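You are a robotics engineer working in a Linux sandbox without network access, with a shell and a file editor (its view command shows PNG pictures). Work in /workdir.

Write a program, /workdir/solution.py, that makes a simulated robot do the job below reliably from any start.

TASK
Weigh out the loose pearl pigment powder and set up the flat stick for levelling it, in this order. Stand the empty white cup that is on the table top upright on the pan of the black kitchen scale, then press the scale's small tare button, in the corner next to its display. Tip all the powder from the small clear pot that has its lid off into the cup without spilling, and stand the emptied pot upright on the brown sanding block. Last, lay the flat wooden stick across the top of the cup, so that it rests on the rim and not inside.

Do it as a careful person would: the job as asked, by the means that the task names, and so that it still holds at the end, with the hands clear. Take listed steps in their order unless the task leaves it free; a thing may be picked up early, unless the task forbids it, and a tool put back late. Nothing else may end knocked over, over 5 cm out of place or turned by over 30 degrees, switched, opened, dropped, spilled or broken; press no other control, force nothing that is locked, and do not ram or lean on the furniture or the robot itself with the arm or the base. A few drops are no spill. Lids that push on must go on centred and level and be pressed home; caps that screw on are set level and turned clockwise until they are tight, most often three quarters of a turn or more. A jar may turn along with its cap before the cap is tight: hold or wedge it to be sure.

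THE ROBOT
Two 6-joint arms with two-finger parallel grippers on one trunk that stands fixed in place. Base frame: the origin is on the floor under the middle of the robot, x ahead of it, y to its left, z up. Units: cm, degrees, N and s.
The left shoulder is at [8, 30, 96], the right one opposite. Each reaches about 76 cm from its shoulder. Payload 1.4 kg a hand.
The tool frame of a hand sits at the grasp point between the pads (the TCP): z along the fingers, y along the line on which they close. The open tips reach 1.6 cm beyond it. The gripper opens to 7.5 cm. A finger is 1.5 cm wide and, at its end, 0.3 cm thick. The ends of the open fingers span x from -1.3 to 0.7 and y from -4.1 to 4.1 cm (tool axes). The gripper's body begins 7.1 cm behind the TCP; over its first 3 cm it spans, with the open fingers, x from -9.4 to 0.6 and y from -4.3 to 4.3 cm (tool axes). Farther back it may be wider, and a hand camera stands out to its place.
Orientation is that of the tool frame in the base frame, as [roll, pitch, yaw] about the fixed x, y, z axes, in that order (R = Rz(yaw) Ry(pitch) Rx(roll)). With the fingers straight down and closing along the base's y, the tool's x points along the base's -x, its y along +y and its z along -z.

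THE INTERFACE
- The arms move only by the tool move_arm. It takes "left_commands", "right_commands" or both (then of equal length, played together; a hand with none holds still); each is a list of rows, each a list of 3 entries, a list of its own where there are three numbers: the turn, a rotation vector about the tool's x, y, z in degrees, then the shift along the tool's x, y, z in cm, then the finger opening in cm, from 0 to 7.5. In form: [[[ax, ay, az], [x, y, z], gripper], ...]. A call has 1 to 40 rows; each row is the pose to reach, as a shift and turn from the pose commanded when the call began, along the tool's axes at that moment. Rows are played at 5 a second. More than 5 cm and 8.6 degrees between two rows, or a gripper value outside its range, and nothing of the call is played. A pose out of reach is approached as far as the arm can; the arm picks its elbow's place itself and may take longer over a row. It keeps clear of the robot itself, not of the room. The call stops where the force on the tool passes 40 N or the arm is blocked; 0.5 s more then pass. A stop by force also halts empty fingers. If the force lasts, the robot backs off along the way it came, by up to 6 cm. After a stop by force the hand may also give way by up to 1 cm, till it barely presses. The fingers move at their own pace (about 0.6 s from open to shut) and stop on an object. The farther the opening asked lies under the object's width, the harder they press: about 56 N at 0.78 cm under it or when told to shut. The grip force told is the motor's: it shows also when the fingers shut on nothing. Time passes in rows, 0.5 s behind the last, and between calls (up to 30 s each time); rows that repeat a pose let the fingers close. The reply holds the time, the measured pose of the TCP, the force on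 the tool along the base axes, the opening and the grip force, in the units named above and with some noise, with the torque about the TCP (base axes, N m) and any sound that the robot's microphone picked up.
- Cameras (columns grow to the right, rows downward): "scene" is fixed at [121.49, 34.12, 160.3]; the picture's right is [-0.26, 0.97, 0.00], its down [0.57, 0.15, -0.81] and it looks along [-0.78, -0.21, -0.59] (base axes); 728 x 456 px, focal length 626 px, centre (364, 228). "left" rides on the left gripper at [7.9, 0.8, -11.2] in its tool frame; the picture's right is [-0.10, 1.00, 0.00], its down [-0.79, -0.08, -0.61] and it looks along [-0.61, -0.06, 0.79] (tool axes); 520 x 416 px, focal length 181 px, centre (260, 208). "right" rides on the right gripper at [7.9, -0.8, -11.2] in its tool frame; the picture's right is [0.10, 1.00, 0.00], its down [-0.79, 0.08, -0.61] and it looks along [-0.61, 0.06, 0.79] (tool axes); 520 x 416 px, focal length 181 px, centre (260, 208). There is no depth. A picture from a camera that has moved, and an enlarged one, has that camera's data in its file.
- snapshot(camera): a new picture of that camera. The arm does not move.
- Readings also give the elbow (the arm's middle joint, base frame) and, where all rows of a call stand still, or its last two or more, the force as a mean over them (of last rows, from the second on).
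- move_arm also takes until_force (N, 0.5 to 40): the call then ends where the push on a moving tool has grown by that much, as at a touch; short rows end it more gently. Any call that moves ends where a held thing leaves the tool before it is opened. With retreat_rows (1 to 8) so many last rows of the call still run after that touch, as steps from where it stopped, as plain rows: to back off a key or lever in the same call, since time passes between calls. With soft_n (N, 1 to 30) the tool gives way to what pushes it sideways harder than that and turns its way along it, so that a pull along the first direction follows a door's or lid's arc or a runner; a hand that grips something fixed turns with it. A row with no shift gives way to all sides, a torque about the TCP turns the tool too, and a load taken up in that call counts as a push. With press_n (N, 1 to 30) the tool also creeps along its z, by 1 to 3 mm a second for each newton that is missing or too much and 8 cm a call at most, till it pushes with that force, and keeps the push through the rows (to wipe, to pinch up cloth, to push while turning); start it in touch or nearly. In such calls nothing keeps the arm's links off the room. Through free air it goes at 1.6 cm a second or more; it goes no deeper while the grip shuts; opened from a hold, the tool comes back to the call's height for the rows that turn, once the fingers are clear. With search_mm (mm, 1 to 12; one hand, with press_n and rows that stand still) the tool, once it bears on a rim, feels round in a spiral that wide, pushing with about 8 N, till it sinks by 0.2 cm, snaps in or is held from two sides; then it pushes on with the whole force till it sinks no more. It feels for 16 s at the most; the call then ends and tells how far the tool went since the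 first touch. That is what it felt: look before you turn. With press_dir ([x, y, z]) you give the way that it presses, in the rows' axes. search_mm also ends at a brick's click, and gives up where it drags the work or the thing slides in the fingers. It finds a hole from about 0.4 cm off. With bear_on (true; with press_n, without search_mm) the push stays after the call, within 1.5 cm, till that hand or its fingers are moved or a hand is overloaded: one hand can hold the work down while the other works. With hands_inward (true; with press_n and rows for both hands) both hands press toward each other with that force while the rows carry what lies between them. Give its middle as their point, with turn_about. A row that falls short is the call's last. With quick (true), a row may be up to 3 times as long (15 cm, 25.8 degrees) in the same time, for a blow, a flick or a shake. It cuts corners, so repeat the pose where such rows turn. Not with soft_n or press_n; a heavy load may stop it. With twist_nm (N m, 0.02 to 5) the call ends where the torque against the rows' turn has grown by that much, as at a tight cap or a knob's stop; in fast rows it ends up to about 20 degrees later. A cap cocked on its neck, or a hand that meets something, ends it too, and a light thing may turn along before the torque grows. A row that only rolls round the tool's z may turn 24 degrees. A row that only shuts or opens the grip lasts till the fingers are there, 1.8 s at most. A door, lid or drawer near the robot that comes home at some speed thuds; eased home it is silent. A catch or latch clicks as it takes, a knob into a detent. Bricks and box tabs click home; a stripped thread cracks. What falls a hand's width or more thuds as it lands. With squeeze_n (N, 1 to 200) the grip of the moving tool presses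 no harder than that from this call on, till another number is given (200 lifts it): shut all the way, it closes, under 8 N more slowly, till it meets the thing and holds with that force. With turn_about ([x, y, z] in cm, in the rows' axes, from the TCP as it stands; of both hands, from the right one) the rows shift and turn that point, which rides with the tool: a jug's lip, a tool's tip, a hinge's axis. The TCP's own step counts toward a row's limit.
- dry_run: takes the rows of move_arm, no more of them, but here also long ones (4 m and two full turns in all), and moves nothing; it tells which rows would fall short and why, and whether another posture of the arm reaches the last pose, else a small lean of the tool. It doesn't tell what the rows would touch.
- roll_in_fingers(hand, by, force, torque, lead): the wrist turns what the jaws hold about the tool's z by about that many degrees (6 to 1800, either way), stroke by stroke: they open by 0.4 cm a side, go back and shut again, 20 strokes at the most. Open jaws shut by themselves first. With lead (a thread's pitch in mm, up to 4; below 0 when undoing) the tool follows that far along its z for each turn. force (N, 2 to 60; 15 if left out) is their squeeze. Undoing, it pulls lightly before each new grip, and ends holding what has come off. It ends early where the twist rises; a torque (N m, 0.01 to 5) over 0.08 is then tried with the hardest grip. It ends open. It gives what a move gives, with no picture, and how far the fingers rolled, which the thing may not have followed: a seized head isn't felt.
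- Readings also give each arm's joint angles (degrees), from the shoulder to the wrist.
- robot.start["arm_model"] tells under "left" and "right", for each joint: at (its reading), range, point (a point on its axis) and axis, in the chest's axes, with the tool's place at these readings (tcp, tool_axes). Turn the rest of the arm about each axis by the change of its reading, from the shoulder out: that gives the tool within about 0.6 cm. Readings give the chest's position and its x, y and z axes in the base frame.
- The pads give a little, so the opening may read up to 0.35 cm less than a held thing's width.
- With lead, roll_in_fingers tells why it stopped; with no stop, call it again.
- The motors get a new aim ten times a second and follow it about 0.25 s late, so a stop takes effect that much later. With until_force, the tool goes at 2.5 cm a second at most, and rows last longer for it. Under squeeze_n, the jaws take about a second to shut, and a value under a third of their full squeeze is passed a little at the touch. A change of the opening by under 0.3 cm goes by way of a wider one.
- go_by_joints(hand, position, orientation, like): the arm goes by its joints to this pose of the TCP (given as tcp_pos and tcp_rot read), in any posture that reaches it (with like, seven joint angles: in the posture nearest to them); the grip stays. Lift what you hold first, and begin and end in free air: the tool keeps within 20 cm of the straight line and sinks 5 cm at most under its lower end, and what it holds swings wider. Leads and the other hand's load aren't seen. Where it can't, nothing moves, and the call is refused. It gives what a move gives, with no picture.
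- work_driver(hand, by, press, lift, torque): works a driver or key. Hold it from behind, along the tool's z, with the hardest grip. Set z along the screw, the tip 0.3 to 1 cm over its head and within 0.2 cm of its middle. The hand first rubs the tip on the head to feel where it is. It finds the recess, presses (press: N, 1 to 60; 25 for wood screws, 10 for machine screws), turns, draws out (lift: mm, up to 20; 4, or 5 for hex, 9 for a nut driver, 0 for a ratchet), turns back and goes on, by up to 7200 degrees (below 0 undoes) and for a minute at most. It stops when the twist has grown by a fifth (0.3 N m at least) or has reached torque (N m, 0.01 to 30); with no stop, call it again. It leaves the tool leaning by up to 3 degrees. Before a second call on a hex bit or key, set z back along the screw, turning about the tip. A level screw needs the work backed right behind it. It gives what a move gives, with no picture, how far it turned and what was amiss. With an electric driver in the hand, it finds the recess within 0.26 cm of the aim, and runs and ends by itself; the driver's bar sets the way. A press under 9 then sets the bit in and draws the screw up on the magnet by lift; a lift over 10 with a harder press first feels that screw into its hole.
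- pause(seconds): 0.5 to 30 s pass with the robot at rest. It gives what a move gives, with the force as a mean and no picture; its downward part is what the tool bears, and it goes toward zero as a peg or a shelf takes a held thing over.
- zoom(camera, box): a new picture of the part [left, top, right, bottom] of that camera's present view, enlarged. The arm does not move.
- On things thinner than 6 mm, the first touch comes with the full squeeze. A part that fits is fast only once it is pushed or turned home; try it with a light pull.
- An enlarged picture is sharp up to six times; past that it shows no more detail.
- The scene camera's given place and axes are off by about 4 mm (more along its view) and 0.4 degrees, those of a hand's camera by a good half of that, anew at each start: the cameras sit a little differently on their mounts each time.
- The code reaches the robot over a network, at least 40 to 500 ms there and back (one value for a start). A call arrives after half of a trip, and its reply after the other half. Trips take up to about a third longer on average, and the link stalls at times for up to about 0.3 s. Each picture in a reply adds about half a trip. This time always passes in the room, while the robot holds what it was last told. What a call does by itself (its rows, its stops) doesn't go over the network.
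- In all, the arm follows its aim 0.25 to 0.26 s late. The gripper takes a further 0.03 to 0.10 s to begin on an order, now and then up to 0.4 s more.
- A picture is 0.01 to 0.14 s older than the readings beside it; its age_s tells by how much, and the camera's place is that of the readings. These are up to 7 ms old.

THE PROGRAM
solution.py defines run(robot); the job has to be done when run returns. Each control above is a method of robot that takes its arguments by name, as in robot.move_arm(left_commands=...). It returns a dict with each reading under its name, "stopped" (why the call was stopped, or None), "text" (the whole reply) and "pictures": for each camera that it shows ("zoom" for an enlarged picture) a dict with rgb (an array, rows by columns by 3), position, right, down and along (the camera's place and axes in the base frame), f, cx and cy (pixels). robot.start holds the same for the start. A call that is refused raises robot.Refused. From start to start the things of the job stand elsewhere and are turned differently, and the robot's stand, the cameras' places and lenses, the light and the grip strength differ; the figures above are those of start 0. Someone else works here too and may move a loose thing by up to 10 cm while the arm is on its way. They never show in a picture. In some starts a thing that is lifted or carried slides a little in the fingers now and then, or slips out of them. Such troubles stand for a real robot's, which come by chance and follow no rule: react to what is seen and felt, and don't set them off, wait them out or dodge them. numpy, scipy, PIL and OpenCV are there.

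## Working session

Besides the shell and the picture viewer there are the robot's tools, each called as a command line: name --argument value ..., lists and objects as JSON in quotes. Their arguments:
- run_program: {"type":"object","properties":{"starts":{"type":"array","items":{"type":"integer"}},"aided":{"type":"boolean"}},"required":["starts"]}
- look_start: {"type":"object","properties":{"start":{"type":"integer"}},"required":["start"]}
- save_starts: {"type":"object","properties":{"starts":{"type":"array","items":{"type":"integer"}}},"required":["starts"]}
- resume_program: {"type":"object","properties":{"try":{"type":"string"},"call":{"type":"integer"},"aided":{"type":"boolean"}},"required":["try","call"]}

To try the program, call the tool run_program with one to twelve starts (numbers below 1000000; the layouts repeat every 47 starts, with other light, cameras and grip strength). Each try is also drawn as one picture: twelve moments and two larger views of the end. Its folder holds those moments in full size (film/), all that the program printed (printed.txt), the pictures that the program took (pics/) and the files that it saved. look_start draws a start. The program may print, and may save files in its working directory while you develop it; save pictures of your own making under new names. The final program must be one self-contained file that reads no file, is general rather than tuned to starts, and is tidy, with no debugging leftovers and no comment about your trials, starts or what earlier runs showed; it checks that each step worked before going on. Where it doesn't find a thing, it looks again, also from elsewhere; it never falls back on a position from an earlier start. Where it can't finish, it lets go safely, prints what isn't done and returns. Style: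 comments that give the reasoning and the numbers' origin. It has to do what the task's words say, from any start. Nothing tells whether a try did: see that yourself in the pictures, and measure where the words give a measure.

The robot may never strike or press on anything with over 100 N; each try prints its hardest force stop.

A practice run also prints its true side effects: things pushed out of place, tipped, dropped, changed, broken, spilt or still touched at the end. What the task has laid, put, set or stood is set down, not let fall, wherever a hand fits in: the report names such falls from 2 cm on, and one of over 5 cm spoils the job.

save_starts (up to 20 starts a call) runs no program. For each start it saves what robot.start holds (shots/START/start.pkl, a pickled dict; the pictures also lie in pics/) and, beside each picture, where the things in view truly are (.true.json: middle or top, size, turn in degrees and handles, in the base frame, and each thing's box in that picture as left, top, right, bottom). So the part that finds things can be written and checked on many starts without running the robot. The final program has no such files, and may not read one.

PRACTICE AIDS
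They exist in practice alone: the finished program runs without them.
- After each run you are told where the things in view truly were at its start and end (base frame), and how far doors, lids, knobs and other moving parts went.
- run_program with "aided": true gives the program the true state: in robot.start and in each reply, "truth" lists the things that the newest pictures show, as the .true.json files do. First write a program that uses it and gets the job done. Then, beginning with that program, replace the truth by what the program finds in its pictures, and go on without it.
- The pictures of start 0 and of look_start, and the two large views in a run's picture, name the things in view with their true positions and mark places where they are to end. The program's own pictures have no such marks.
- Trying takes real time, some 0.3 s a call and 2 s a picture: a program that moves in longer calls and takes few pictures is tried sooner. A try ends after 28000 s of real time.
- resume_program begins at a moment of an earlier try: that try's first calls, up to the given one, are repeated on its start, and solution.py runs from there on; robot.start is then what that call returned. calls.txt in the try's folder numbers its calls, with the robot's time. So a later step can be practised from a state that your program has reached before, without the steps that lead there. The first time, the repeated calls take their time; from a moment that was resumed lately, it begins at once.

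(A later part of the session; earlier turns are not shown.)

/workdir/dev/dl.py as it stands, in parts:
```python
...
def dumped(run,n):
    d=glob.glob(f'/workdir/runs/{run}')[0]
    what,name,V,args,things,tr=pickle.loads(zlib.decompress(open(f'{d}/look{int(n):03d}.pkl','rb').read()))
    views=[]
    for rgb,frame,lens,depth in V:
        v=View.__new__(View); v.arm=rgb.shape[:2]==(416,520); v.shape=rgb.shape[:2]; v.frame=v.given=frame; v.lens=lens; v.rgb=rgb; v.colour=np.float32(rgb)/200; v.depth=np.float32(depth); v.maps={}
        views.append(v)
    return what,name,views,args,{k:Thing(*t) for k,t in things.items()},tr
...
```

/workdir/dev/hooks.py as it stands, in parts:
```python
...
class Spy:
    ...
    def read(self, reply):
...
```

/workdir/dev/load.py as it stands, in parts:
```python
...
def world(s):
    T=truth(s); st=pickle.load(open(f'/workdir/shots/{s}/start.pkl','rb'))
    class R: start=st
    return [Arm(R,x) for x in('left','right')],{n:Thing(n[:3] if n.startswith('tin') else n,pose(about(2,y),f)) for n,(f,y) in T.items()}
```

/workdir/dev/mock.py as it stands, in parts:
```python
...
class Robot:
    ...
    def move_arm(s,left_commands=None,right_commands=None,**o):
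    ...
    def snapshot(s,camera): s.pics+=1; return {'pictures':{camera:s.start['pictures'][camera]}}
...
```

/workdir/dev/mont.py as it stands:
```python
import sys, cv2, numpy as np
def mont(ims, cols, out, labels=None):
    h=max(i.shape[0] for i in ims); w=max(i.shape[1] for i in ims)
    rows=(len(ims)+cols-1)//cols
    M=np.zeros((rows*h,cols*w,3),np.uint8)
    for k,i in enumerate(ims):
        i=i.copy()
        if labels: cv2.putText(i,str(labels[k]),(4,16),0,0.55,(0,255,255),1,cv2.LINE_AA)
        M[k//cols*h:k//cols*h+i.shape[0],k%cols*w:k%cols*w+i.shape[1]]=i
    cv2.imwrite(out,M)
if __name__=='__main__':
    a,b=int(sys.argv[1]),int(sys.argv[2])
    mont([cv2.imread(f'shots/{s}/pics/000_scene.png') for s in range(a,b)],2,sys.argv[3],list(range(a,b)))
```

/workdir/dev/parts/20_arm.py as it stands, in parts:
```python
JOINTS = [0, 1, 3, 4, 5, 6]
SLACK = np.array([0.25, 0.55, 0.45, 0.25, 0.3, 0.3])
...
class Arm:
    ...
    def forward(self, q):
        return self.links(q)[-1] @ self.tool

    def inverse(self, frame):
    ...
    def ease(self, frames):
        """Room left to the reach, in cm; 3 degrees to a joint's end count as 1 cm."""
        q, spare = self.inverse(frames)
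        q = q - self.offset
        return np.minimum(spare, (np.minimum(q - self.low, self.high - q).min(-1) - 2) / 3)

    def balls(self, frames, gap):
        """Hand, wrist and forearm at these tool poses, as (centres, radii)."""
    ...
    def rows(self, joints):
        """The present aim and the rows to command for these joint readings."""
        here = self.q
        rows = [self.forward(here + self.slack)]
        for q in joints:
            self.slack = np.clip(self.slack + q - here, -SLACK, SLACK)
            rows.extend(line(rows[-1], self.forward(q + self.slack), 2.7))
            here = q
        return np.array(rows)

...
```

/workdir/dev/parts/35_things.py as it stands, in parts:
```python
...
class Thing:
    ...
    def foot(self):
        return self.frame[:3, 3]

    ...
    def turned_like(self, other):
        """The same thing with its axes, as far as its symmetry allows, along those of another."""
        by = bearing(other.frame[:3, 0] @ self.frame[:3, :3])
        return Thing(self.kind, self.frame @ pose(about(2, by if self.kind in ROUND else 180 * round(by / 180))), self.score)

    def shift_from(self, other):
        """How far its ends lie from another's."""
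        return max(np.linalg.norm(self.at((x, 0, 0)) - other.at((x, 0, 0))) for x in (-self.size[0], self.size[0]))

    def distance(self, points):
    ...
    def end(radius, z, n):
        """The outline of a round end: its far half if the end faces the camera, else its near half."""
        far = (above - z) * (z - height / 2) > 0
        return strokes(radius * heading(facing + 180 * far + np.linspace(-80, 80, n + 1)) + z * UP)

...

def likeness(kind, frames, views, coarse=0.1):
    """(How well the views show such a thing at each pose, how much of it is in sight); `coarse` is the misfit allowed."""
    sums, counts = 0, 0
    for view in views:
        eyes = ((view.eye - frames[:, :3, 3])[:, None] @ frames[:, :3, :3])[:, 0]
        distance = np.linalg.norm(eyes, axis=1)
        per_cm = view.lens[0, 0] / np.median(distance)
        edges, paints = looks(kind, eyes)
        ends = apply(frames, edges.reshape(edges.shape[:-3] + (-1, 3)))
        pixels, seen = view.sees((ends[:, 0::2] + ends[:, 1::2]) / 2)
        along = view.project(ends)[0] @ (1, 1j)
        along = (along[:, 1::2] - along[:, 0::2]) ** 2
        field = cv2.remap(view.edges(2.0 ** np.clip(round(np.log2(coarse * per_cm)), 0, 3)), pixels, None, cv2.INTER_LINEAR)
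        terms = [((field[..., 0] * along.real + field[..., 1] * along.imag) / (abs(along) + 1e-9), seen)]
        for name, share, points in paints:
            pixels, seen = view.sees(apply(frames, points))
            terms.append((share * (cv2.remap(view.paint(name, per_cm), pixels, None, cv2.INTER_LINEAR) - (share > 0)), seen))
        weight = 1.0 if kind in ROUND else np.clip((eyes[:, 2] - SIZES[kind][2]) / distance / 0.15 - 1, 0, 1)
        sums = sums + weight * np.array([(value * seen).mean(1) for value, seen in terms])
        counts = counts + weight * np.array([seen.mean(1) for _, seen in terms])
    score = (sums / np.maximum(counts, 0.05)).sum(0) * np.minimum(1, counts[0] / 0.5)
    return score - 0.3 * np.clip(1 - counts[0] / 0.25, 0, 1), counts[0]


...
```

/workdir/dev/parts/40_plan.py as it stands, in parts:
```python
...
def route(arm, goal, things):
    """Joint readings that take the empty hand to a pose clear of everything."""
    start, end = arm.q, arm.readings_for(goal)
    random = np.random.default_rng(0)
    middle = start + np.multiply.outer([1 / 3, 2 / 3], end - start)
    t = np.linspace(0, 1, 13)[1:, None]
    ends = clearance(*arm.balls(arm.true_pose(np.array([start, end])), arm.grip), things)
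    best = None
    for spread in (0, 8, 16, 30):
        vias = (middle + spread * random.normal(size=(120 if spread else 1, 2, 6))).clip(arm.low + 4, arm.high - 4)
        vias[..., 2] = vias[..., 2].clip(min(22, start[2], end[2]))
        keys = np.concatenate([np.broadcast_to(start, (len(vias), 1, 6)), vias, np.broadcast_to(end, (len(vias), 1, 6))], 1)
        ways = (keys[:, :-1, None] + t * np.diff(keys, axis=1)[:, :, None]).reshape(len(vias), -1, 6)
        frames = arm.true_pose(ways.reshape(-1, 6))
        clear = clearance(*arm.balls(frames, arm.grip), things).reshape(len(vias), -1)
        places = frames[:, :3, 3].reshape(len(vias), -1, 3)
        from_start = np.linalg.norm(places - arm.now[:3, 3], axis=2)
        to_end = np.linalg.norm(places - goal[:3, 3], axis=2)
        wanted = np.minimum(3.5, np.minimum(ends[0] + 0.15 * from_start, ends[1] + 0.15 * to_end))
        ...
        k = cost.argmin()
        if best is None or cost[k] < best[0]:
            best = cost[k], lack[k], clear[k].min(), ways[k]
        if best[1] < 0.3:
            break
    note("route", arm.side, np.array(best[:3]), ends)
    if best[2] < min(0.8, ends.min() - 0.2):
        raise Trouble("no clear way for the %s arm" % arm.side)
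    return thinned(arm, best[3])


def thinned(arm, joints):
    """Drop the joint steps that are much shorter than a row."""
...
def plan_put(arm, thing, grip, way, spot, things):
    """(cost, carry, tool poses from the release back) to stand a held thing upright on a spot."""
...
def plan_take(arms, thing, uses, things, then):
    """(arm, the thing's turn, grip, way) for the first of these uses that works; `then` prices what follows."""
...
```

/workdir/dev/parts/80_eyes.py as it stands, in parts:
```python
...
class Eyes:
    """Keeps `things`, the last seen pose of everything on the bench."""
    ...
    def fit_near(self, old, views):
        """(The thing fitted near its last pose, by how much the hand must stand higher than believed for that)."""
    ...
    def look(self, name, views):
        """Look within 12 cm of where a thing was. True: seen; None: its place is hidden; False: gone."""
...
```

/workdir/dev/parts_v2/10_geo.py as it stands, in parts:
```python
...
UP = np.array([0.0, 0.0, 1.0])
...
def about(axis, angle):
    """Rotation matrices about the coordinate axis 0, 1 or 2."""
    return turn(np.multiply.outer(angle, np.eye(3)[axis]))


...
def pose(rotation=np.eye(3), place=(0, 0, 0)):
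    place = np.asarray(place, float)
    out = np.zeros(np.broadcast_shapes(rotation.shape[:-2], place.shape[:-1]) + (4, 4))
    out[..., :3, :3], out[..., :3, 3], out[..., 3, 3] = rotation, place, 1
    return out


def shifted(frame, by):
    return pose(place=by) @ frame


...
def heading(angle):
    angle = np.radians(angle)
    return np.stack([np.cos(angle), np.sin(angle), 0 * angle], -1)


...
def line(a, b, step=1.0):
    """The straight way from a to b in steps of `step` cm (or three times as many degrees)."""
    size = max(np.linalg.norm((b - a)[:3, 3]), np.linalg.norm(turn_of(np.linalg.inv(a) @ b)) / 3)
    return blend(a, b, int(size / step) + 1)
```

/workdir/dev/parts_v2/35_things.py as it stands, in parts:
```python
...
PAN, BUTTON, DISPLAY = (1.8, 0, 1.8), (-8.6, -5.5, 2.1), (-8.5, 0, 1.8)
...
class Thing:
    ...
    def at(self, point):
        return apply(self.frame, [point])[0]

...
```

View /workdir/dev/m0.png

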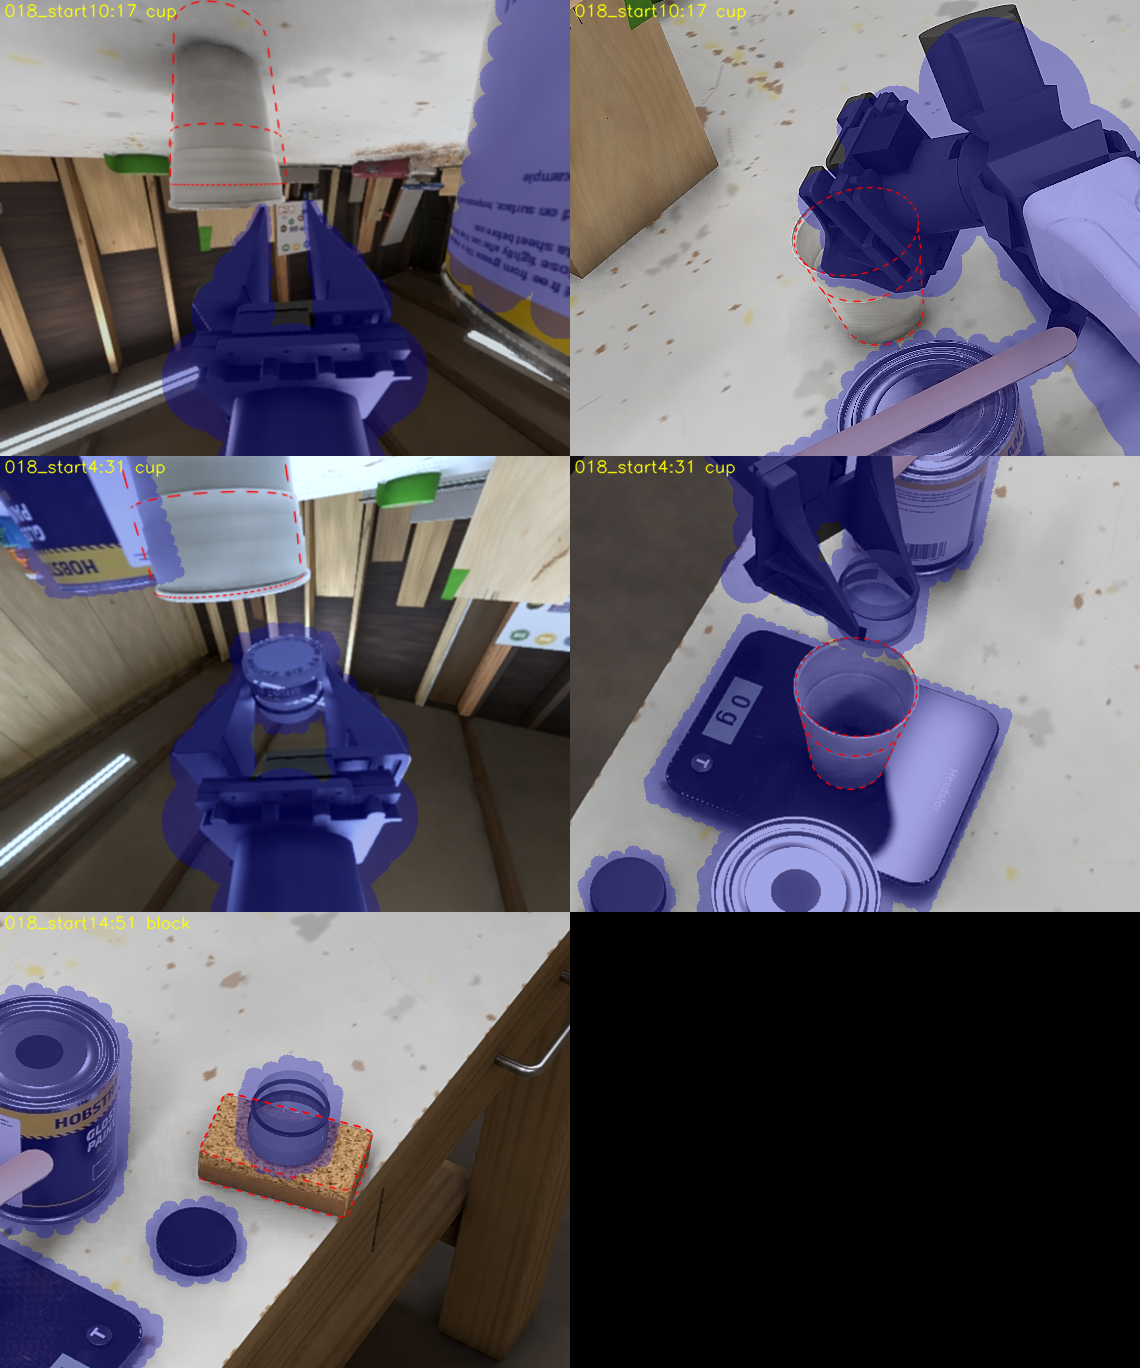

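```bash
cd /workdir && sed -n 16,78p runs/018_start10/log.txt | grep -v "^     #[0-9] " | cut -c1-200; sed -n 36,48p runs/018_start10/calls.txt | cut -c1-200
```

```text
route left [37.66  0.   11.85] [20.69 12.78]
route left [15.94  0.   11.25] [12.65 12.67]
route left [20.57  0.   11.21] [12.67 11.21]
cal [49, 65, 28] [1.93 2.2  1.09]
route left [48.69  0.   12.02] [11.67 13.97]
cal [49, 65, 28, 31] [2.38 1.74 1.32 1.  ]
route left [39.26  0.   10.91] [13.94 10.91]
cal [49, 65, 28, 31, 55] [1.94 2.05 2.06 1.   2.32]
route left [31.    0.    7.72] [11.11  7.72]
cal [49, 65, 28, 31, 55, 65] [1.41 2.09 2.42 1.43 2.61 2.18]
route left [20.6  0.   6.5] [ 7.69 11.59]
cal [49, 65, 28, 31, 55, 65, 44] [1.4  2.21 2.09 1.89 2.76 2.12 0.99]
route left [52.33  0.    8.89] [11.61 22.29]
route right [37.32  0.   16.69] [21.16 16.73]
route right [15.85  0.    9.98] [17.13  9.98]
route right [23.94  0.    2.72] [9.91 2.72]
cal [49, 65, 28, 31, 55, 65, 44, 32, 44, 38] [1.49 2.7  2.66 2.05 2.54 1.86 1.24 1.45 1.24 2.18]
route right [49.65  0.    3.61] [ 3.1  13.24]
cal [49, 65, 28, 31, 55, 65, 44, 32, 44, 38, 52] [1.49 2.78 2.54 2.08 2.54 2.05 1.12 2.32 0.8  1.91 1.12]
route right [38.85  0.   13.58] [13.23 18.41]
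no match right
route right [30.32  0.   13.17] [18.74 13.17]
cal [49, 65, 28, 31, 55, 65, 44, 32, 44, 38, 52, 21] [1.51 2.79 2.63 2.11 2.5  2.04 1.15 2.15 0.89 1.84 0.96 1.43]
route right [20.7   0.    4.96] [12.82  4.96]
cal [49, 65, 28, 31, 55, 65, 44, 32, 44, 38, 52, 21, 41] [1.51 2.74 2.54 2.07 2.51 2.02 1.13 2.35 1.19 1.62 1.15 1.11 2.  ]
route right [55.29  0.05  3.45] [ 4.97 21.71]
seek tin 1 [(array([ 60.79, -17.52,  90.  ]), 0.47)] [0.47, 0.46, 0.34]
seek tin 2 [(array([54.42, 24.91, 90.  ]), 0.42)] [0.42, 0.4, 0.38]
     #10 call 38 t=112 err 
seek cup [(array([72.06, 16.91, 90.  ]), 0.44)] [0.44, 0.3, 0.24]
     #11 call 38 t=112 err [ 1.36 -1.09  0.05]
seek scale [(array([56.99, -0.33, 90.  ]), 0.38)] [0.38, -0.06, -0.06]
     #12 call 38 t=112 err [ 0.99 -0.83  0.  ]
seek stick [(array([ 54.68,  24.81, 101.8 ]), 0.52)] [0.52, -0.13, -0.36]
     #13 call 38 t=112 err [ 1.68 -0.69  0.  ]
seek block [(array([ 51.85, -27.97,  90.  ]), 0.43)] [0.43, 0.21, 0.21]
     #14 call 38 t=112 err [ 0.45 -0.77  0.  ]
seek lid [(array([ 47.72, -17.3 ,  90.  ]), 0.49)] [0.49, 0.49, 0.35]
     #15 call 38 t=112 err [ 0.72 -0.8   0.05]
seek pot [(array([ 60.46, -18.62, 101.8 ]), 0.42)] [0.42, 0.01, -0.08]
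     #16 call 38 t=112 err [ 0.86 -1.12  0.  ]
plan 23.630434564502227 left of 14
route left [93.86  0.    1.84] [21.82  1.84]
    TRUTH cup [70.6 18.1 94.8] [89.9, 99.6] -97.0 1
    TRUTH cup [70.7 18.  94.7] [90.0, 99.5] -97.0 0
no match left
look cup [71.81 16.97 90.  ] 0.14 [(array([71.82, 16.97, 90.  ]), 0.14)]
     #17 call 43 t=133 True err [ 1.36 -1.09  0.05]
  settle 0 [0.   0.01 0.06]
look cup [72.04 16.82 90.  ] 0.33 [(array([72.04, 16.82, 90.  ]), 0.33)]
     #18 call 47 t=138 True err [ 1.34 -1.18  0.05]
  settle 0 [0.03 0.1  0.06]
    TRUTH cup [70.7 18.3 94.9] [89.8, 99.9] -98.0 4
gap 0.78
    TRUTH cup [70.4 18.4 95.7] [90.7, 100.8] -98.0 4
in hand cup [71.86 17.49 90.68] [ 0.41  0.36 -0.28] [ 2.74 -2.29  0.  ] 0.34
     #19 call 51 t=145 err [ 1.53 -1.23 -0.28] expected err [ 1.41 -1.45  0.01]
left behind 0.04741554373134556
release False 0
    TRUTH cup [ 57.6   0.7 100. ] [95.2, 104.8] -98.0 1
no match left
36 101.7 s snapshot
37 111.0 s move_arm
38 112.3 s move_arm
39 116.5 s move_arm
40 125.5 s move_arm
41 133.0 s move_arm
42 133.3 s snapshot
43 133.8 s zoom
44 136.6 s move_arm
45 138.5 s move_arm
46 138.8 s snapshot
47 139.2 s zoom
48 143.3 s move_arm
```

```bash
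cd /workdir && ls runs/018_start10/pics | sed -n 40,56p | tr '\n' ' '; cat runs/018_start10/pics/057_left.json; echo; cat runs/018_start10/pics/061_left.json; echo; ls runs/018_start10/film; grep -c . runs/018_start10/calls.txt; python3 - <<'E'
import sys; sys.path.insert(0,'dev')
from mont import mont
import cv2
d='runs/018_start10/pics/'
mont([cv2.resize(cv2.imread(d+f),(520,416)) for f in ['057_left.png','058_zoom.png','061_left.png','062_zoom.png']],2,'dev/m0.png',['57','58','61','62'])
E
```

```text
046_right.png 048_right.json 048_right.png 057_left.json 057_left.png 058_zoom.json 058_zoom.png 061_left.json 061_left.png 062_zoom.json 062_zoom.png 066_left.json 066_left.png 067_zoom.json 067_zoom.png 070_left.json 070_left.png {"position": [55.3, 15.11, 98.76], "right": [-0.4527, 0.8899, 0.0563], "down": [-0.155, -0.1408, 0.9778], "along": [0.8781, 0.4339, 0.2017], "f": 181.1, "cx": 260.0, "cy": 208.0, "age_s": 0.098}
{"position": [57.59, 15.95, 95.18], "right": [-0.4598, 0.8873, 0.0374], "down": [-0.1879, -0.1383, 0.9724], "along": [0.8679, 0.4401, 0.2304], "f": 181.1, "cx": 260.0, "cy": 208.0, "age_s": 0.106}
00_0s.png
01_31s.png
02_47s.png
03_79s.png
04_97s.png
05_133s.png
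06_161s.png
07_194s.png
08_238s.png
09_286s.png
10_342s.png
11_387s.png
156
```

View /workdir/dev/m0.png

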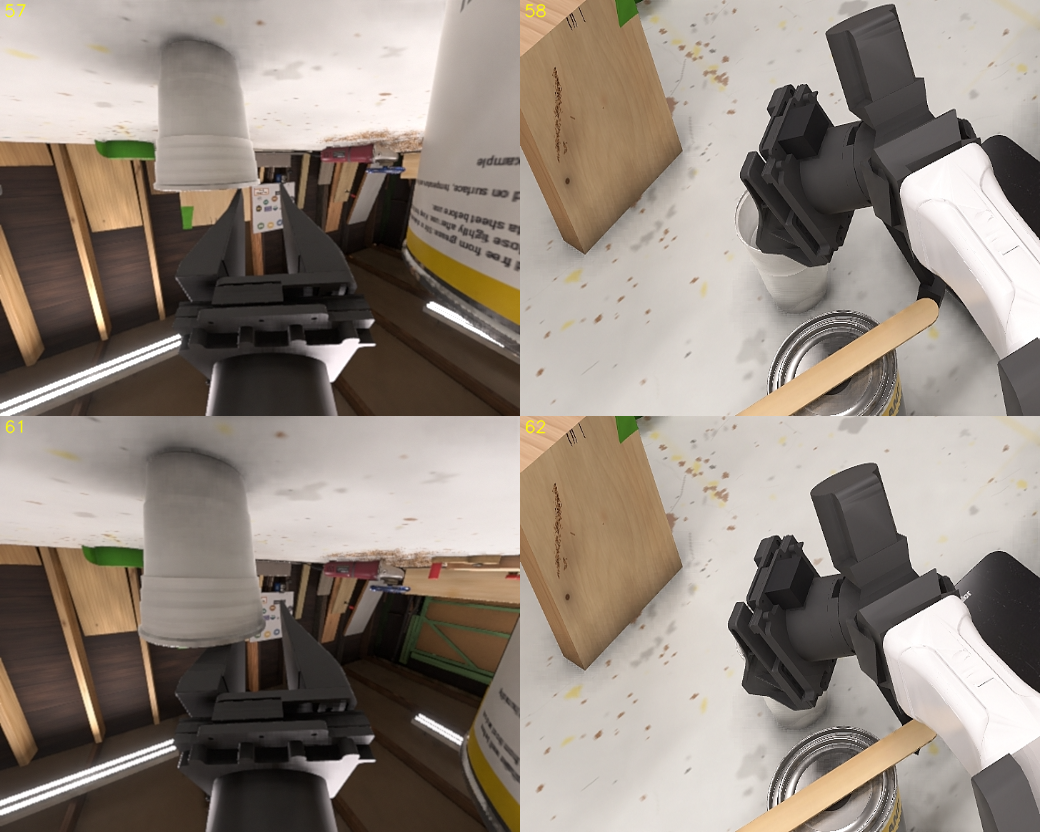

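```bash
cd /workdir && cat > dev/t18.py <<'E'
exec(open('/workdir/dev/dl.py').read().split("if __name__")[0])
what,name,views,args,things,tr=dumped('018_start10',17); things['cup']=Thing('cup',args[2])
arms,W=world(10); arm=arms[0]
def setq(arm,q):
    T=arm.forward(q); r=dict(arm.reply); r[arm.side+'_tcp_pos']=T[:3,3]; r[arm.side+'_tcp_rot']=Rotation.from_matrix(T[:3,:3]).as_euler('xyz',degrees=True); J=np.zeros(7); J[JOINTS]=q; r[arm.side+'_joint angles']=J; arm.reply=r
setq(arm,np.array([75.0, -25, 95, 70, 90, 0])*[arm.out*arm.axes[0,2],1,1,1,1,1]); arm.grip=3
O=[t for k,t in things.items() if k!='cup']
a,t,g,way=plan_take(arms,things['cup'],['cup'],O,lambda arm,thing,grip,way: plan_put(arm,thing,grip,way,things['scale'].at(PAN),O)[0])
note=print
J=route(arm,t.frame@way[-1],list(things.values())); R=arm.rows(J); print(len(J),len(R))
Q=arm.inverse(R)[0]; pts,rad=arm.balls(R,3)
for k in range(len(R)-16,len(R)): print(k,R[k,:3,3],Q[k],'cup %.1f tin %.1f'%((things['cup'].distance(pts[k])-rad).min(),(things['tin 2'].distance(pts[k])-rad).min()),'ease %.1f'%arm.ease(R[k]))
E
python3 dev/t18.py
```

```text
route left [93.99  0.    1.84] [21.19  1.84]
30 74
58 [ 70.08  37.93 115.11] [  0.14  47.63  29.36  29.99 126.53  30.77] cup 12.9 tin 6.4 ease 0.5
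59 [ 70.76  35.57 114.83] [  2.1   49.07  27.43  30.51 126.33  32.67] cup 11.7 tin 6.2 ease 0.4
60 [ 71.07  33.11 114.57] [  4.13  49.    28.09  30.24 126.19  34.75] cup 10.9 tin 6.1 ease 0.4
61 [ 71.38  30.65 114.3 ] [  6.15  49.43  27.89  30.23 126.03  36.78] cup 10.4 tin 6.2 ease 0.4
62 [ 71.68  28.19 114.03] [  8.14  50.39  26.79  30.51 125.85  38.75] cup 9.9 tin 6.7 ease 0.3
63 [ 71.99  25.73 113.77] [ 10.09  52.    24.5   31.23 125.65  40.66] cup 9.7 tin 7.5 ease 0.2
64 [ 71.91  23.23 113.51] [ 12.12  51.72  25.61  30.72 125.51  42.73] cup 10.0 tin 8.6 ease 0.3
65 [ 71.83  20.73 113.25] [ 14.14  52.07  25.58  30.62 125.35  44.76] cup 10.6 tin 10.0 ease 0.3
66 [ 71.75  18.23 112.98] [ 16.13  53.06  24.41  30.94 125.18  46.73] cup 11.5 tin 11.6 ease 0.2
67 [ 71.67  15.73 112.72] [ 18.09  54.94  21.56  31.94 124.98  48.64] cup 11.3 tin 12.2 ease 0.1
68 [ 71.23  16.5  111.79] [ 18.06  52.46  27.27  29.96 126.37  44.44] cup 10.4 tin 11.3 ease 0.4
69 [ 70.91  17.03 110.12] [ 18.02  51.08  32.08  28.48 127.16  40.83] cup 8.8 tin 10.0 ease 0.7
70 [ 70.46  17.61 108.46] [ 17.99  49.71  36.89  27.   127.95  37.23] cup 7.3 tin 8.6 ease 1.0
71 [ 69.88  18.23 106.81] [ 17.96  48.33  41.7   25.52 128.74  33.62] cup 5.7 tin 7.2 ease 1.5
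72 [ 69.18  18.89 105.18] [ 17.93  46.95  46.51  24.04 129.52  30.02] cup 4.2 tin 5.9 ease 2.1
73 [ 68.36  19.59 103.59] [ 17.9   45.57  51.33  22.56 130.31  26.41] cup 3.1 tin 4.4 ease 2.7
```

```bash
cd /workdir && cat > solution.py <<'E'
def run(robot):
    def show(r):
        print(r["clock"], r["left_tcp_pos"], r["left_tcp_rot"], r["left_joint angles"], r["left_wrist_force"], r["stopped"])
    print(robot.start["text"][:600])
    show(robot.start)
    for k in range(3):
        p = robot.snapshot(camera="left")["pictures"]["left"]
        print(p["position"], p["along"])
    for k in range(3):
        show(robot.pause(seconds=0.5))
    robot.snapshot(camera="left")
E
```

```text
(no output)
```

resume_program --try "018_start10" --call 41 --aided true

```text
start 10: the program ran to its end; ended at 139 s after 7 calls; force stops 0; side effects: none; picture: runs/020_start10/film.png
truly, at the start (base frame, cm): mixing cup middle [70.7, 18.0, 94.7], turned -97.0 degrees; kitchen scale pan top [57.8, 0.5, 91.8], turned -90.0 degrees; kitchen scale tare button middle [47.4, -5.0, 91.9], slid to -0.0 (shut 0.0, open 0.2); pearl pigment pot middle [59.6, -17.5, 104.0], turned 178.0 degrees; sanding block middle [51.4, -27.2, 91.5], turned -2.0 degrees; stir stick middle [53.0, 25.5, 101.9], turned -105.0 degrees; lid middle [47.0, -16.5, 90.5], turned -90.0 degrees; gloss paint tin middle [53.0, 25.5, 95.9], turned -90.0 degrees; gloss paint tin middle [60.0, -16.5, 95.9], turned -90.0 degrees; mixing drawer middle [61.5, -46.8, 76.5], slid to 0.0 (shut 0.0, open 38.0); kitchen scale middle [56.0, 0.5, 90.9], turned -90.0 degrees; glove drawer middle [61.4, 4.5, 76.5], slid to 0.0 (shut 0.0, open 38.0)
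truly, at the end (base frame, cm): mixing cup middle [70.7, 18.0, 94.7], turned -97.0 degrees; kitchen scale tare button middle [47.4, -5.0, 91.9], slid to -0.0 (shut 0.0, open 0.2); pearl pigment pot middle [59.6, -17.5, 104.0], turned 178.0 degrees; sanding block middle [51.4, -27.2, 91.5], turned -2.0 degrees; stir stick middle [53.0, 25.5, 101.9], turned -105.0 degrees; gloss paint tin middle [53.0, 25.5, 95.9], turned -90.0 degrees; kitchen scale middle [56.0, 0.5, 90.9], turned -90.0 degrees; glove drawer middle [61.4, 4.5, 76.5], slid to 0.0 (shut 0.0, open 38.0); short tape strip middle [97.4, 17.3, 108.3], turned 12.0 degrees; gloss paint tin middle [60.0, -16.5, 95.9], turned -90.0 degrees; model bench middle [107.2, 26.6, 100.0], turned 12.0 degrees; lid middle [47.0, -16.5, 90.5], turned -90.0 degrees
truly, parts that move: kitchen scale tare button slides from 0 (shut) to 2 (open) mm: -0 at the start, -0 to -0 on the way, -0 at the end; mixing drawer slides from 0 (shut) to 380 (open) mm: 0 at the start, 0 to 0 on the way, 0 at the end; glove drawer slides from 0 (shut) to 380 (open) mm: 0 at the start, 0 to 0 on the way, 0 at the end
clock: 133.0
left_tcp_pos: [67.47, 21.17, 101.15]
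left_tcp_rot: [-175.3, 64.1, -146.5]
left_wrist_force: [-0.6, -0.4, -2.3]
left_ft_torque: [-0.06, 0.01, -0.02]
left_finger_gap: 2.97
left_finger_force: 0.1
left_joint angles: [16.6, 45.5, 0.0, 53.7, 25.2, 129.5, 25.8]
left_elbow: [26.09, 23.93, 114.59]
right_tcp_pos: [12.02, -53.18, 112.3]
right_tcp_rot: [-179.9, 39.8, 104.9]
right_wrist_force: [1.3, -0.9, 1.1]
right_ft_torque: [-0.07, -0.05, -0.08]
right_finger_gap: 7.49
right_finger_force: 0.1
right_joint angles: [-75.6, -25.2, 0.0, 96.1, 69.3, 89.8, -0.4]
right_elbow: [4.11, -21.08, 119.91]

133.0 [67.47, 21.17, 101.15] [-175.3, 64.1, -146.5] [16.6, 45.5, 0.0, 53.7, 25.2, 129.5, 25.8] [-0.6, -0.4, -2.3] None
[55.31 15.08 98.75] [0.8781 0.4339 0.2016]
[55.44 15.04 99.  ] [0.8763 0.4347 0.2079]
[55.45 15.04 99.01] [0.8762 0.4348 0.208 ]
135.7 [67.56, 21.14, 101.28] [-174.9, 64.2, -146.1] [16.6, 45.5, 0.0, 53.4, 25.2, 129.5, 25.8] [-5.4, 1.9, -3.9] None
137.0 [67.56, 21.15, 101.3] [-174.9, 64.2, -146.1] [16.6, 45.5, 0.0, 53.4, 25.2, 129.5, 25.8] [-5.2, 2.1, -3.5] None
138.3 [67.57, 21.15, 101.33] [-174.9, 64.2, -146.0] [16.6, 45.5, 0.0, 53.4, 25.2, 129.5, 25.8] [-5.5, 2.3, -3.2] None
```

```bash
cd /workdir && ls runs/020_start10/pics; python3 - <<'E'
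import sys,glob; sys.path.insert(0,'dev')
from mont import mont
import cv2
fs=sorted(glob.glob('runs/020_start10/pics/*left.png'))[-4:]
mont([cv2.imread(f)[:260,110:410] for f in fs],4,'dev/m0.png',[f[-12:] for f in fs])
E
```

```text
058_left.json
058_left.png
059_left.json
059_left.png
060_left.json
060_left.png
064_left.json
064_left.png
```

View /workdir/dev/m0.png

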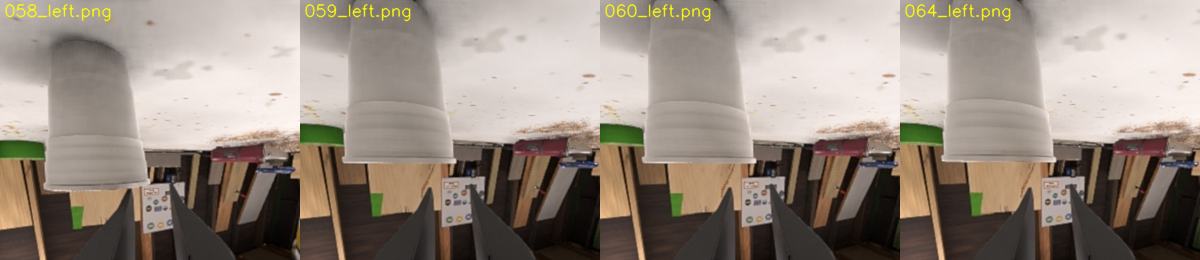

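```bash
cd /workdir && cat > solution.py <<'E'
import numpy as np
from scipy.spatial.transform import Rotation
def run(robot):
    r = robot.pause(seconds=1.0)
    R = Rotation.from_euler("xyz", r["left_tcp_rot"], degrees=True).as_matrix()
    up = R.T @ np.array([0.0, 0, 1])
    def go(heights):
        r = robot.move_arm(left_commands=[[[0, 0, 0], (h * up).tolist(), 3.0] for h in heights])
        print(r["clock"], r["left_tcp_pos"], r["left_wrist_force"])
    def snap(n=2):
        for k in range(n):
            p = robot.snapshot(camera="left")["pictures"]["left"]
            print("   ", p["position"], p["age_s"] if "age_s" in p else "")
    go(np.linspace(0, 2, 4)[1:]); robot.pause(seconds=1.0); snap(1)
    for way in (np.linspace(0, 9, 6)[1:], np.linspace(0, 9, 5)[1:], [1.8, 3.6, 5.4, 6.8, 7.8, 8.4, 8.8, 9.0]):
        go(np.linspace(0, 9, 8)[1:])
        go(-np.array(way)); snap()
E
```

```text
(no output)
```

resume_program --try "018_start10" --call 41

```text
start 10: the program ran to its end; ended at 154 s after 16 calls; force stops 0; side effects: none; picture: runs/021_start10/film.png
truly, at the start (base frame, cm): mixing cup middle [70.7, 18.0, 94.7], turned -97.0 degrees; kitchen scale pan top [57.8, 0.5, 91.8], turned -90.0 degrees; kitchen scale tare button middle [47.4, -5.0, 91.9], slid to -0.0 (shut 0.0, open 0.2); pearl pigment pot middle [59.6, -17.5, 104.0], turned 178.0 degrees; sanding block middle [51.4, -27.2, 91.5], turned -2.0 degrees; stir stick middle [53.0, 25.5, 101.9], turned -105.0 degrees; lid middle [47.0, -16.5, 90.5], turned -90.0 degrees; gloss paint tin middle [53.0, 25.5, 95.9], turned -90.0 degrees; gloss paint tin middle [60.0, -16.5, 95.9], turned -90.0 degrees; mixing drawer middle [61.5, -46.8, 76.5], slid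 to 0.0 (shut 0.0, open 38.0); kitchen scale middle [56.0, 0.5, 90.9], turned -90.0 degrees; glove drawer middle [61.4, 4.5, 76.5], slid to 0.0 (shut 0.0, open 38.0)
truly, at the end (base frame, cm): mixing cup middle [70.6, 18.1, 94.7], turned -97.0 degrees; kitchen scale tare button middle [47.4, -5.0, 91.9], slid to -0.0 (shut 0.0, open 0.2); pearl pigment pot middle [59.6, -17.5, 104.0], turned 178.0 degrees; sanding block middle [51.4, -27.2, 91.5], turned -2.0 degrees; stir stick middle [53.0, 25.5, 101.9], turned -105.0 degrees; gloss paint tin middle [53.0, 25.5, 95.9], turned -90.0 degrees; kitchen scale middle [56.0, 0.5, 90.9], turned -90.0 degrees; glove drawer middle [61.4, 4.5, 76.5], slid to 0.0 (shut 0.0, open 38.0); short tape strip middle [97.4, 17.3, 108.3], turned 12.0 degrees; gloss paint tin middle [60.0, -16.5, 95.9], turned -90.0 degrees; model bench middle [107.2, 26.6, 100.0], turned 12.0 degrees; lid middle [47.0, -16.5, 90.5], turned -90.0 degrees
truly, parts that move: kitchen scale tare button slides from 0 (shut) to 2 (open) mm: -0 at the start, -0 to -0 on the way, -0 at the end; mixing drawer slides from 0 (shut) to 380 (open) mm: 0 at the start, 0 to 0 on the way, 0 at the end; glove drawer slides from 0 (shut) to 380 (open) mm: 0 at the start, 0 to 0 on the way, 0 at the end
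136.2 [67.64, 21.17, 104.13] [-6.4, 1.7, -2.4]
    [ 55.6   15.08 101.74] 0.086
140.1 [67.48, 21.3, 110.15] [-0.3, 0.4, 2.2]
142.2 [67.33, 21.49, 100.7] [-5.8, 1.9, -0.7]
    [55.2  15.34 97.25] 0.112
    [55.36 15.29 97.56] 0.095
145.3 [67.33, 21.55, 108.28] [-0.2, 0.0, 0.5]
146.9 [67.6, 21.44, 101.49] [-2.1, 0.3, 1.8]
    [55.52 15.3  97.72] 0.11
    [55.45 15.32 97.49] 0.093
150.3 [67.38, 21.62, 107.24] [-1.0, -0.7, 0.4]
152.7 [67.47, 21.51, 100.84] [-12.7, 4.3, -3.0]
    [55.22 15.41 97.23] 0.104
    [55.47 15.33 97.73] 0.107
```

```bash
cd /workdir && python3 - <<'E'
import sys,glob; sys.path.insert(0,'dev')
from mont import mont
import cv2
fs=sorted(glob.glob('runs/021_start10/pics/*left.png'))[-7:]
mont([cv2.imread(f)[:260,130:380] for f in fs],4,'dev/m0.png',[f[-12:] for f in fs])
E
```

```text
(no output)
```

View /workdir/dev/m0.png

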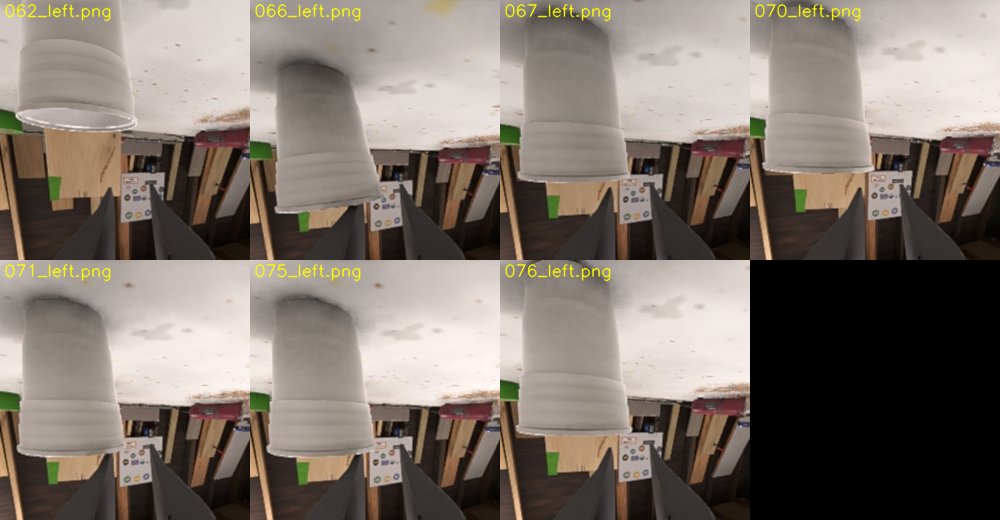

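```bash
cd /workdir && cat > solution.py <<'E'
import numpy as np, cv2
from scipy.spatial.transform import Rotation
def run(robot):
    r = robot.pause(seconds=1.0)
    R = Rotation.from_euler("xyz", r["left_tcp_rot"], degrees=True).as_matrix()
    def go(heights, d=(0, 0, 1.0)):
        up = R.T @ np.array(d)
        return robot.move_arm(left_commands=[[[0, 0, 0], (h * up).tolist(), 3.0] for h in heights])
    def burst(label, r, n=6):
        P = [robot.snapshot(camera="left")["pictures"]["left"] for k in range(n)]
        g = [cv2.cvtColor(p["rgb"], cv2.COLOR_RGB2GRAY) for p in P]
        out = []
        for a, p in zip(g, P):
            m = cv2.matchTemplate(a[40:230, 130:290], g[-1][100:170, 160:250], cv2.TM_CCOEFF_NORMED)
            v, u = np.unravel_index(m.argmax(), m.shape)
            out.append("%+d,%+d z%.2f" % (u - 30, v - 60, p["position"][2]))
        print(label, r["left_wrist_force"], " | ".join(out))
    burst("up slow", go(np.linspace(0, 3, 7)[1:]))
    burst("up fast", go(np.linspace(0, 7, 5)[1:]))
    burst("down fast", go(-np.linspace(0, 7, 5)[1:]))
    go(np.linspace(0, 7, 8)[1:]); robot.pause(seconds=1.0)
    burst("down 1cm", go(-np.linspace(0, 7, 8)[1:]))
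    go(np.linspace(0, 7, 8)[1:]); robot.pause(seconds=1.0)
    burst("down 0.5cm", go(-np.linspace(0, 7, 15)[1:]))
    burst("back fast", go(np.linspace(0, 10, 6)[1:], (-0.9, 0, 0.4)))
    go(np.linspace(0, 7, 8)[1:]); robot.pause(seconds=1.0)
    burst("near, down fast", go(-np.linspace(0, 7, 5)[1:]))
E
```

```text
(no output)
```

resume_program --try "018_start10" --call 41

```text
start 10: the program ran to its end; ended at 181 s after 56 calls; force stops 0; side effects: none; picture: runs/022_start10/film.png
truly, at the start (base frame, cm): mixing cup middle [70.7, 18.0, 94.7], turned -97.0 degrees; kitchen scale pan top [57.8, 0.5, 91.8], turned -90.0 degrees; kitchen scale tare button middle [47.4, -5.0, 91.9], slid to -0.0 (shut 0.0, open 0.2); pearl pigment pot middle [59.6, -17.5, 104.0], turned 178.0 degrees; sanding block middle [51.4, -27.2, 91.5], turned -2.0 degrees; stir stick middle [53.0, 25.5, 101.9], turned -105.0 degrees; lid middle [47.0, -16.5, 90.5], turned -90.0 degrees; gloss paint tin middle [53.0, 25.5, 95.9], turned -90.0 degrees; gloss paint tin middle [60.0, -16.5, 95.9], turned -90.0 degrees; mixing drawer middle [61.5, -46.8, 76.5], slid to 0.0 (shut 0.0, open 38.0); kitchen scale middle [56.0, 0.5, 90.9], turned -90.0 degrees; glove drawer middle [61.4, 4.5, 76.5], slid to 0.0 (shut 0.0, open 38.0)
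truly, at the end (base frame, cm): mixing cup middle [70.8, 17.9, 94.7], turned -98.0 degrees; kitchen scale tare button middle [47.4, -5.0, 91.9], slid to -0.0 (shut 0.0, open 0.2); pearl pigment pot middle [59.6, -17.5, 104.0], turned 178.0 degrees; sanding block middle [51.4, -27.2, 91.5], turned -2.0 degrees; stir stick middle [53.0, 25.5, 101.9], turned -105.0 degrees; gloss paint tin middle [53.0, 25.5, 95.9], turned -90.0 degrees; kitchen scale middle [56.0, 0.5, 90.9], turned -90.0 degrees; glove drawer middle [61.4, 4.5, 76.5], slid to 0.0 (shut 0.0, open 38.0); gloss paint tin middle [60.0, -16.5, 95.9], turned -90.0 degrees; short tape strip middle [97.4, 17.3, 108.3], turned 12.0 degrees; lid middle [47.0, -16.5, 90.5], turned -90.0 degrees
truly, parts that move: kitchen scale tare button slides from 0 (shut) to 2 (open) mm: -0 at the start, -0 to -0 on the way, -0 at the end; mixing drawer slides from 0 (shut) to 380 (open) mm: 0 at the start, 0 to 0 on the way, 0 at the end; glove drawer slides from 0 (shut) to 380 (open) mm: 0 at the start, 0 to 0 on the way, 0 at the end
up slow [-12.5, 3.9, -4.5] +0,+0 z103.07 | +0,+0 z103.08 | +0,+0 z103.08 | +0,+0 z103.08 | +0,+0 z103.08 | +0,+0 z103.08
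up fast [2.8, -1.1, 0.8] +0,-30 z104.44 | -1,-30 z105.27 | +0,-10 z105.27 | +0,+0 z105.06 | +0,+0 z105.06 | +0,+0 z105.06
down fast [5.0, -2.5, 2.3] -7,+51 z100.79 | -25,+6 z100.17 | -4,+56 z99.34 | +1,+28 z99.33 | +0,+0 z99.60 | +0,+0 z99.60
down 1cm [-3.4, 0.7, 2.8] -25,+5 z101.02 | -25,+9 z99.64 | -6,+56 z99.45 | +1,+25 z99.45 | +0,+0 z99.69 | +0,+0 z99.70
down 0.5cm [-12.0, 3.3, -3.7] +0,+4 z99.19 | +0,+0 z99.18 | +0,+0 z99.19 | +0,+0 z99.19 | +0,+0 z99.19 | +0,+0 z99.20
back fast [8.6, -2.9, 2.8] +0,+0 z102.65 | +0,+0 z102.66 | +0,+0 z102.66 | +0,+0 z102.66 | +0,+0 z102.66 | +0,+0 z102.66
near, down fast [5.4, -1.1, 1.0] +0,+0 z102.54 | +0,+0 z102.54 | +0,+0 z102.54 | +0,+0 z102.54 | +0,+0 z102.54 | +0,+0 z102.54
```

```bash
cd /workdir && python3 - <<'E'
p='dev/parts/20_arm.py'; s=open(p).read()
s=s.replace('''        for q in joints:
            self.slack = np.clip(self.slack + q - here, -SLACK, SLACK)
            rows.extend(line(rows[-1], self.forward(q + self.slack), 2.7))
            here = q
''','''        for goal in joints:
            pace = np.interp(min(here[2], goal[2]), [40, 75], [1.5, 8])
            for q in np.linspace(here, goal, int(abs(goal[2] - here[2]) / pace) + 2)[1:]:
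                self.slack = np.clip(self.slack + q - here, -SLACK, SLACK)
                rows.extend(line(rows[-1], self.forward(q + self.slack), 2.7))
                here = q
''')
open(p,'w').write(s)
p='dev/parts/40_plan.py'; s=open(p).read()
s=s.replace("clip(min(22, start[2], end[2]))","clip(min(50, start[2], end[2]))")
s=s.replace("    return thinned(arm, best[3])\n","""    way = best[3]
    return np.vstack([thinned(arm, way[:-2]), way[-3] + np.outer([0.4, 0.7, 0.9, 1, 1, 1], way[-1] - way[-3])])
""")
open(p,'w').write(s)
p='dev/parts/35_things.py'; s=open(p).read()
s=s.replace("def likeness(kind, frames, views, coarse=0.1):","def likeness(kind, frames, views, coarse=0.1, colours=True):")
s=s.replace("for name, share, points in paints:","for name, share, points in paints * colours:")
open(p,'w').write(s)
E
cat > dev/t17.py <<'E'
# replay every look with the present look(); with 'moved', the prior is displaced by 3..10 cm
exec(open('/workdir/dev/dl.py').read().split("if __name__")[0])
class A: rise=0.
class M: front=33
rows=[]; moved='moved' in sys.argv; rng=np.random.default_rng(1)
for f in sorted(glob.glob('/workdir/runs/%s_*/look*.pkl'%sys.argv[1])):
    r=f.split('/')[-2]; n=int(f[-7:-4])
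    what,name,views,args,things,tr=dumped(r,n)
    if what!='seek' or len(args)!=3 or args[1]!=12: continue
    was=old=Thing(name.split()[0],args[2])
    if old.lies or name not in tr or tr[name][3]>20 or np.linalg.norm((old.foot+old.top)/2-tr[name][0])>2: continue
    if moved: old=Thing(old.kind,shifted(old.frame@pose(about(2,rng.normal()*10)),rng.uniform(2,4 if old.foot[2]>98 else 10)*heading(rng.uniform(0,360))))
    E=Eyes.__new__(Eyes); E.things=dict(things); E.things[name]=old; E.veil=lambda *a:0; E.cal=A(); E.cal.map=M
    for v in views: v.arm=A() if v.arm else None
    near,rise=E.fit_near(old,views); b=views[0].frame; views[0].frame=shifted(b,rise*UP); outline=likeness(old.kind,near.frame[None],views,colours=False)[0][0]; views[0].frame=b
    res=E.look(name,views); t=E.things[name]; e=t.turned_like(was).shift_from(was)
    rows.append((name,near.score,outline,res is True and e<1.2))
    if not rows[-1][3]: print(r,n,name,res,'near %.2f outline %.2f err %.1f'%(near.score,outline,e),len(views))
for name in ('cup','pot','stick','scale','block'):
    R=np.array([r[1:] for r in rows if r[0]==name]); P=[50,90,100] if moved else [0,10,50]
    print(name,len(R),'near',np.percentile(R[:,0],P),'outline',np.percentile(R[:,1],P),'right %.2f'%R[:,2].mean())
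E
(python3 dev/t17.py 018 > /tmp/a.txt & python3 dev/t17.py 018 moved > /tmp/b.txt; wait); cat /tmp/a.txt /tmp/b.txt
```

```text
018_start10 17 cup False near 0.14 outline 0.14 err 0.0 2
018_start14 51 block False near 0.23 outline 0.38 err 0.0 1
018_start4 31 cup False near 0.10 outline 0.39 err 0.0 2
cup 57 near [0.1  0.3  0.38] outline [0.14 0.33 0.41] right 0.96
pot 54 near [0.06 0.19 0.28] outline [0.32 0.37 0.4 ] right 1.00
stick 27 near [0.42 0.46 0.55] outline [0.44 0.49 0.56] right 1.00
scale 27 near [0.21 0.31 0.41] outline [0.41 0.43 0.47] right 1.00
block 14 near [0.23 0.3  0.36] outline [0.31 0.32 0.38] right 0.93
018_start10 17 cup False near 0.05 outline 0.07 err 9.6 2
018_start11 42 pot False near -0.38 outline 0.08 err 3.3 2
018_start14 26 pot False near -0.68 outline -0.02 err 3.0 2
018_start14 30 pot True near 0.20 outline 0.35 err 1.4 2
018_start14 51 block False near -0.24 outline 0.19 err 3.2 1
018_start3 34 pot False near -0.16 outline 0.10 err 3.6 2
018_start4 31 cup False near -0.36 outline 0.04 err 9.7 2
018_start4 35 pot False near -0.48 outline 0.08 err 3.1 2
018_start4 36 pot False near -0.20 outline 0.13 err 3.9 2
018_start41 33 pot False near -0.24 outline 0.12 err 3.8 2
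cup 57 near [-0.08  0.08  0.15] outline [0.07 0.14 0.19] right 0.96
pot 54 near [-0.26  0.08  0.2 ] outline [0.15 0.34 0.4 ] right 0.87
stick 27 near [-0.16  0.33  0.46] outline [0.14 0.42 0.5 ] right 1.00
scale 27 near [-0.31 -0.06  0.39] outline [0.06 0.19 0.41] right 1.00
block 14 near [-0.44  0.07  0.21] outline [0.08 0.21 0.34] right 0.93
```

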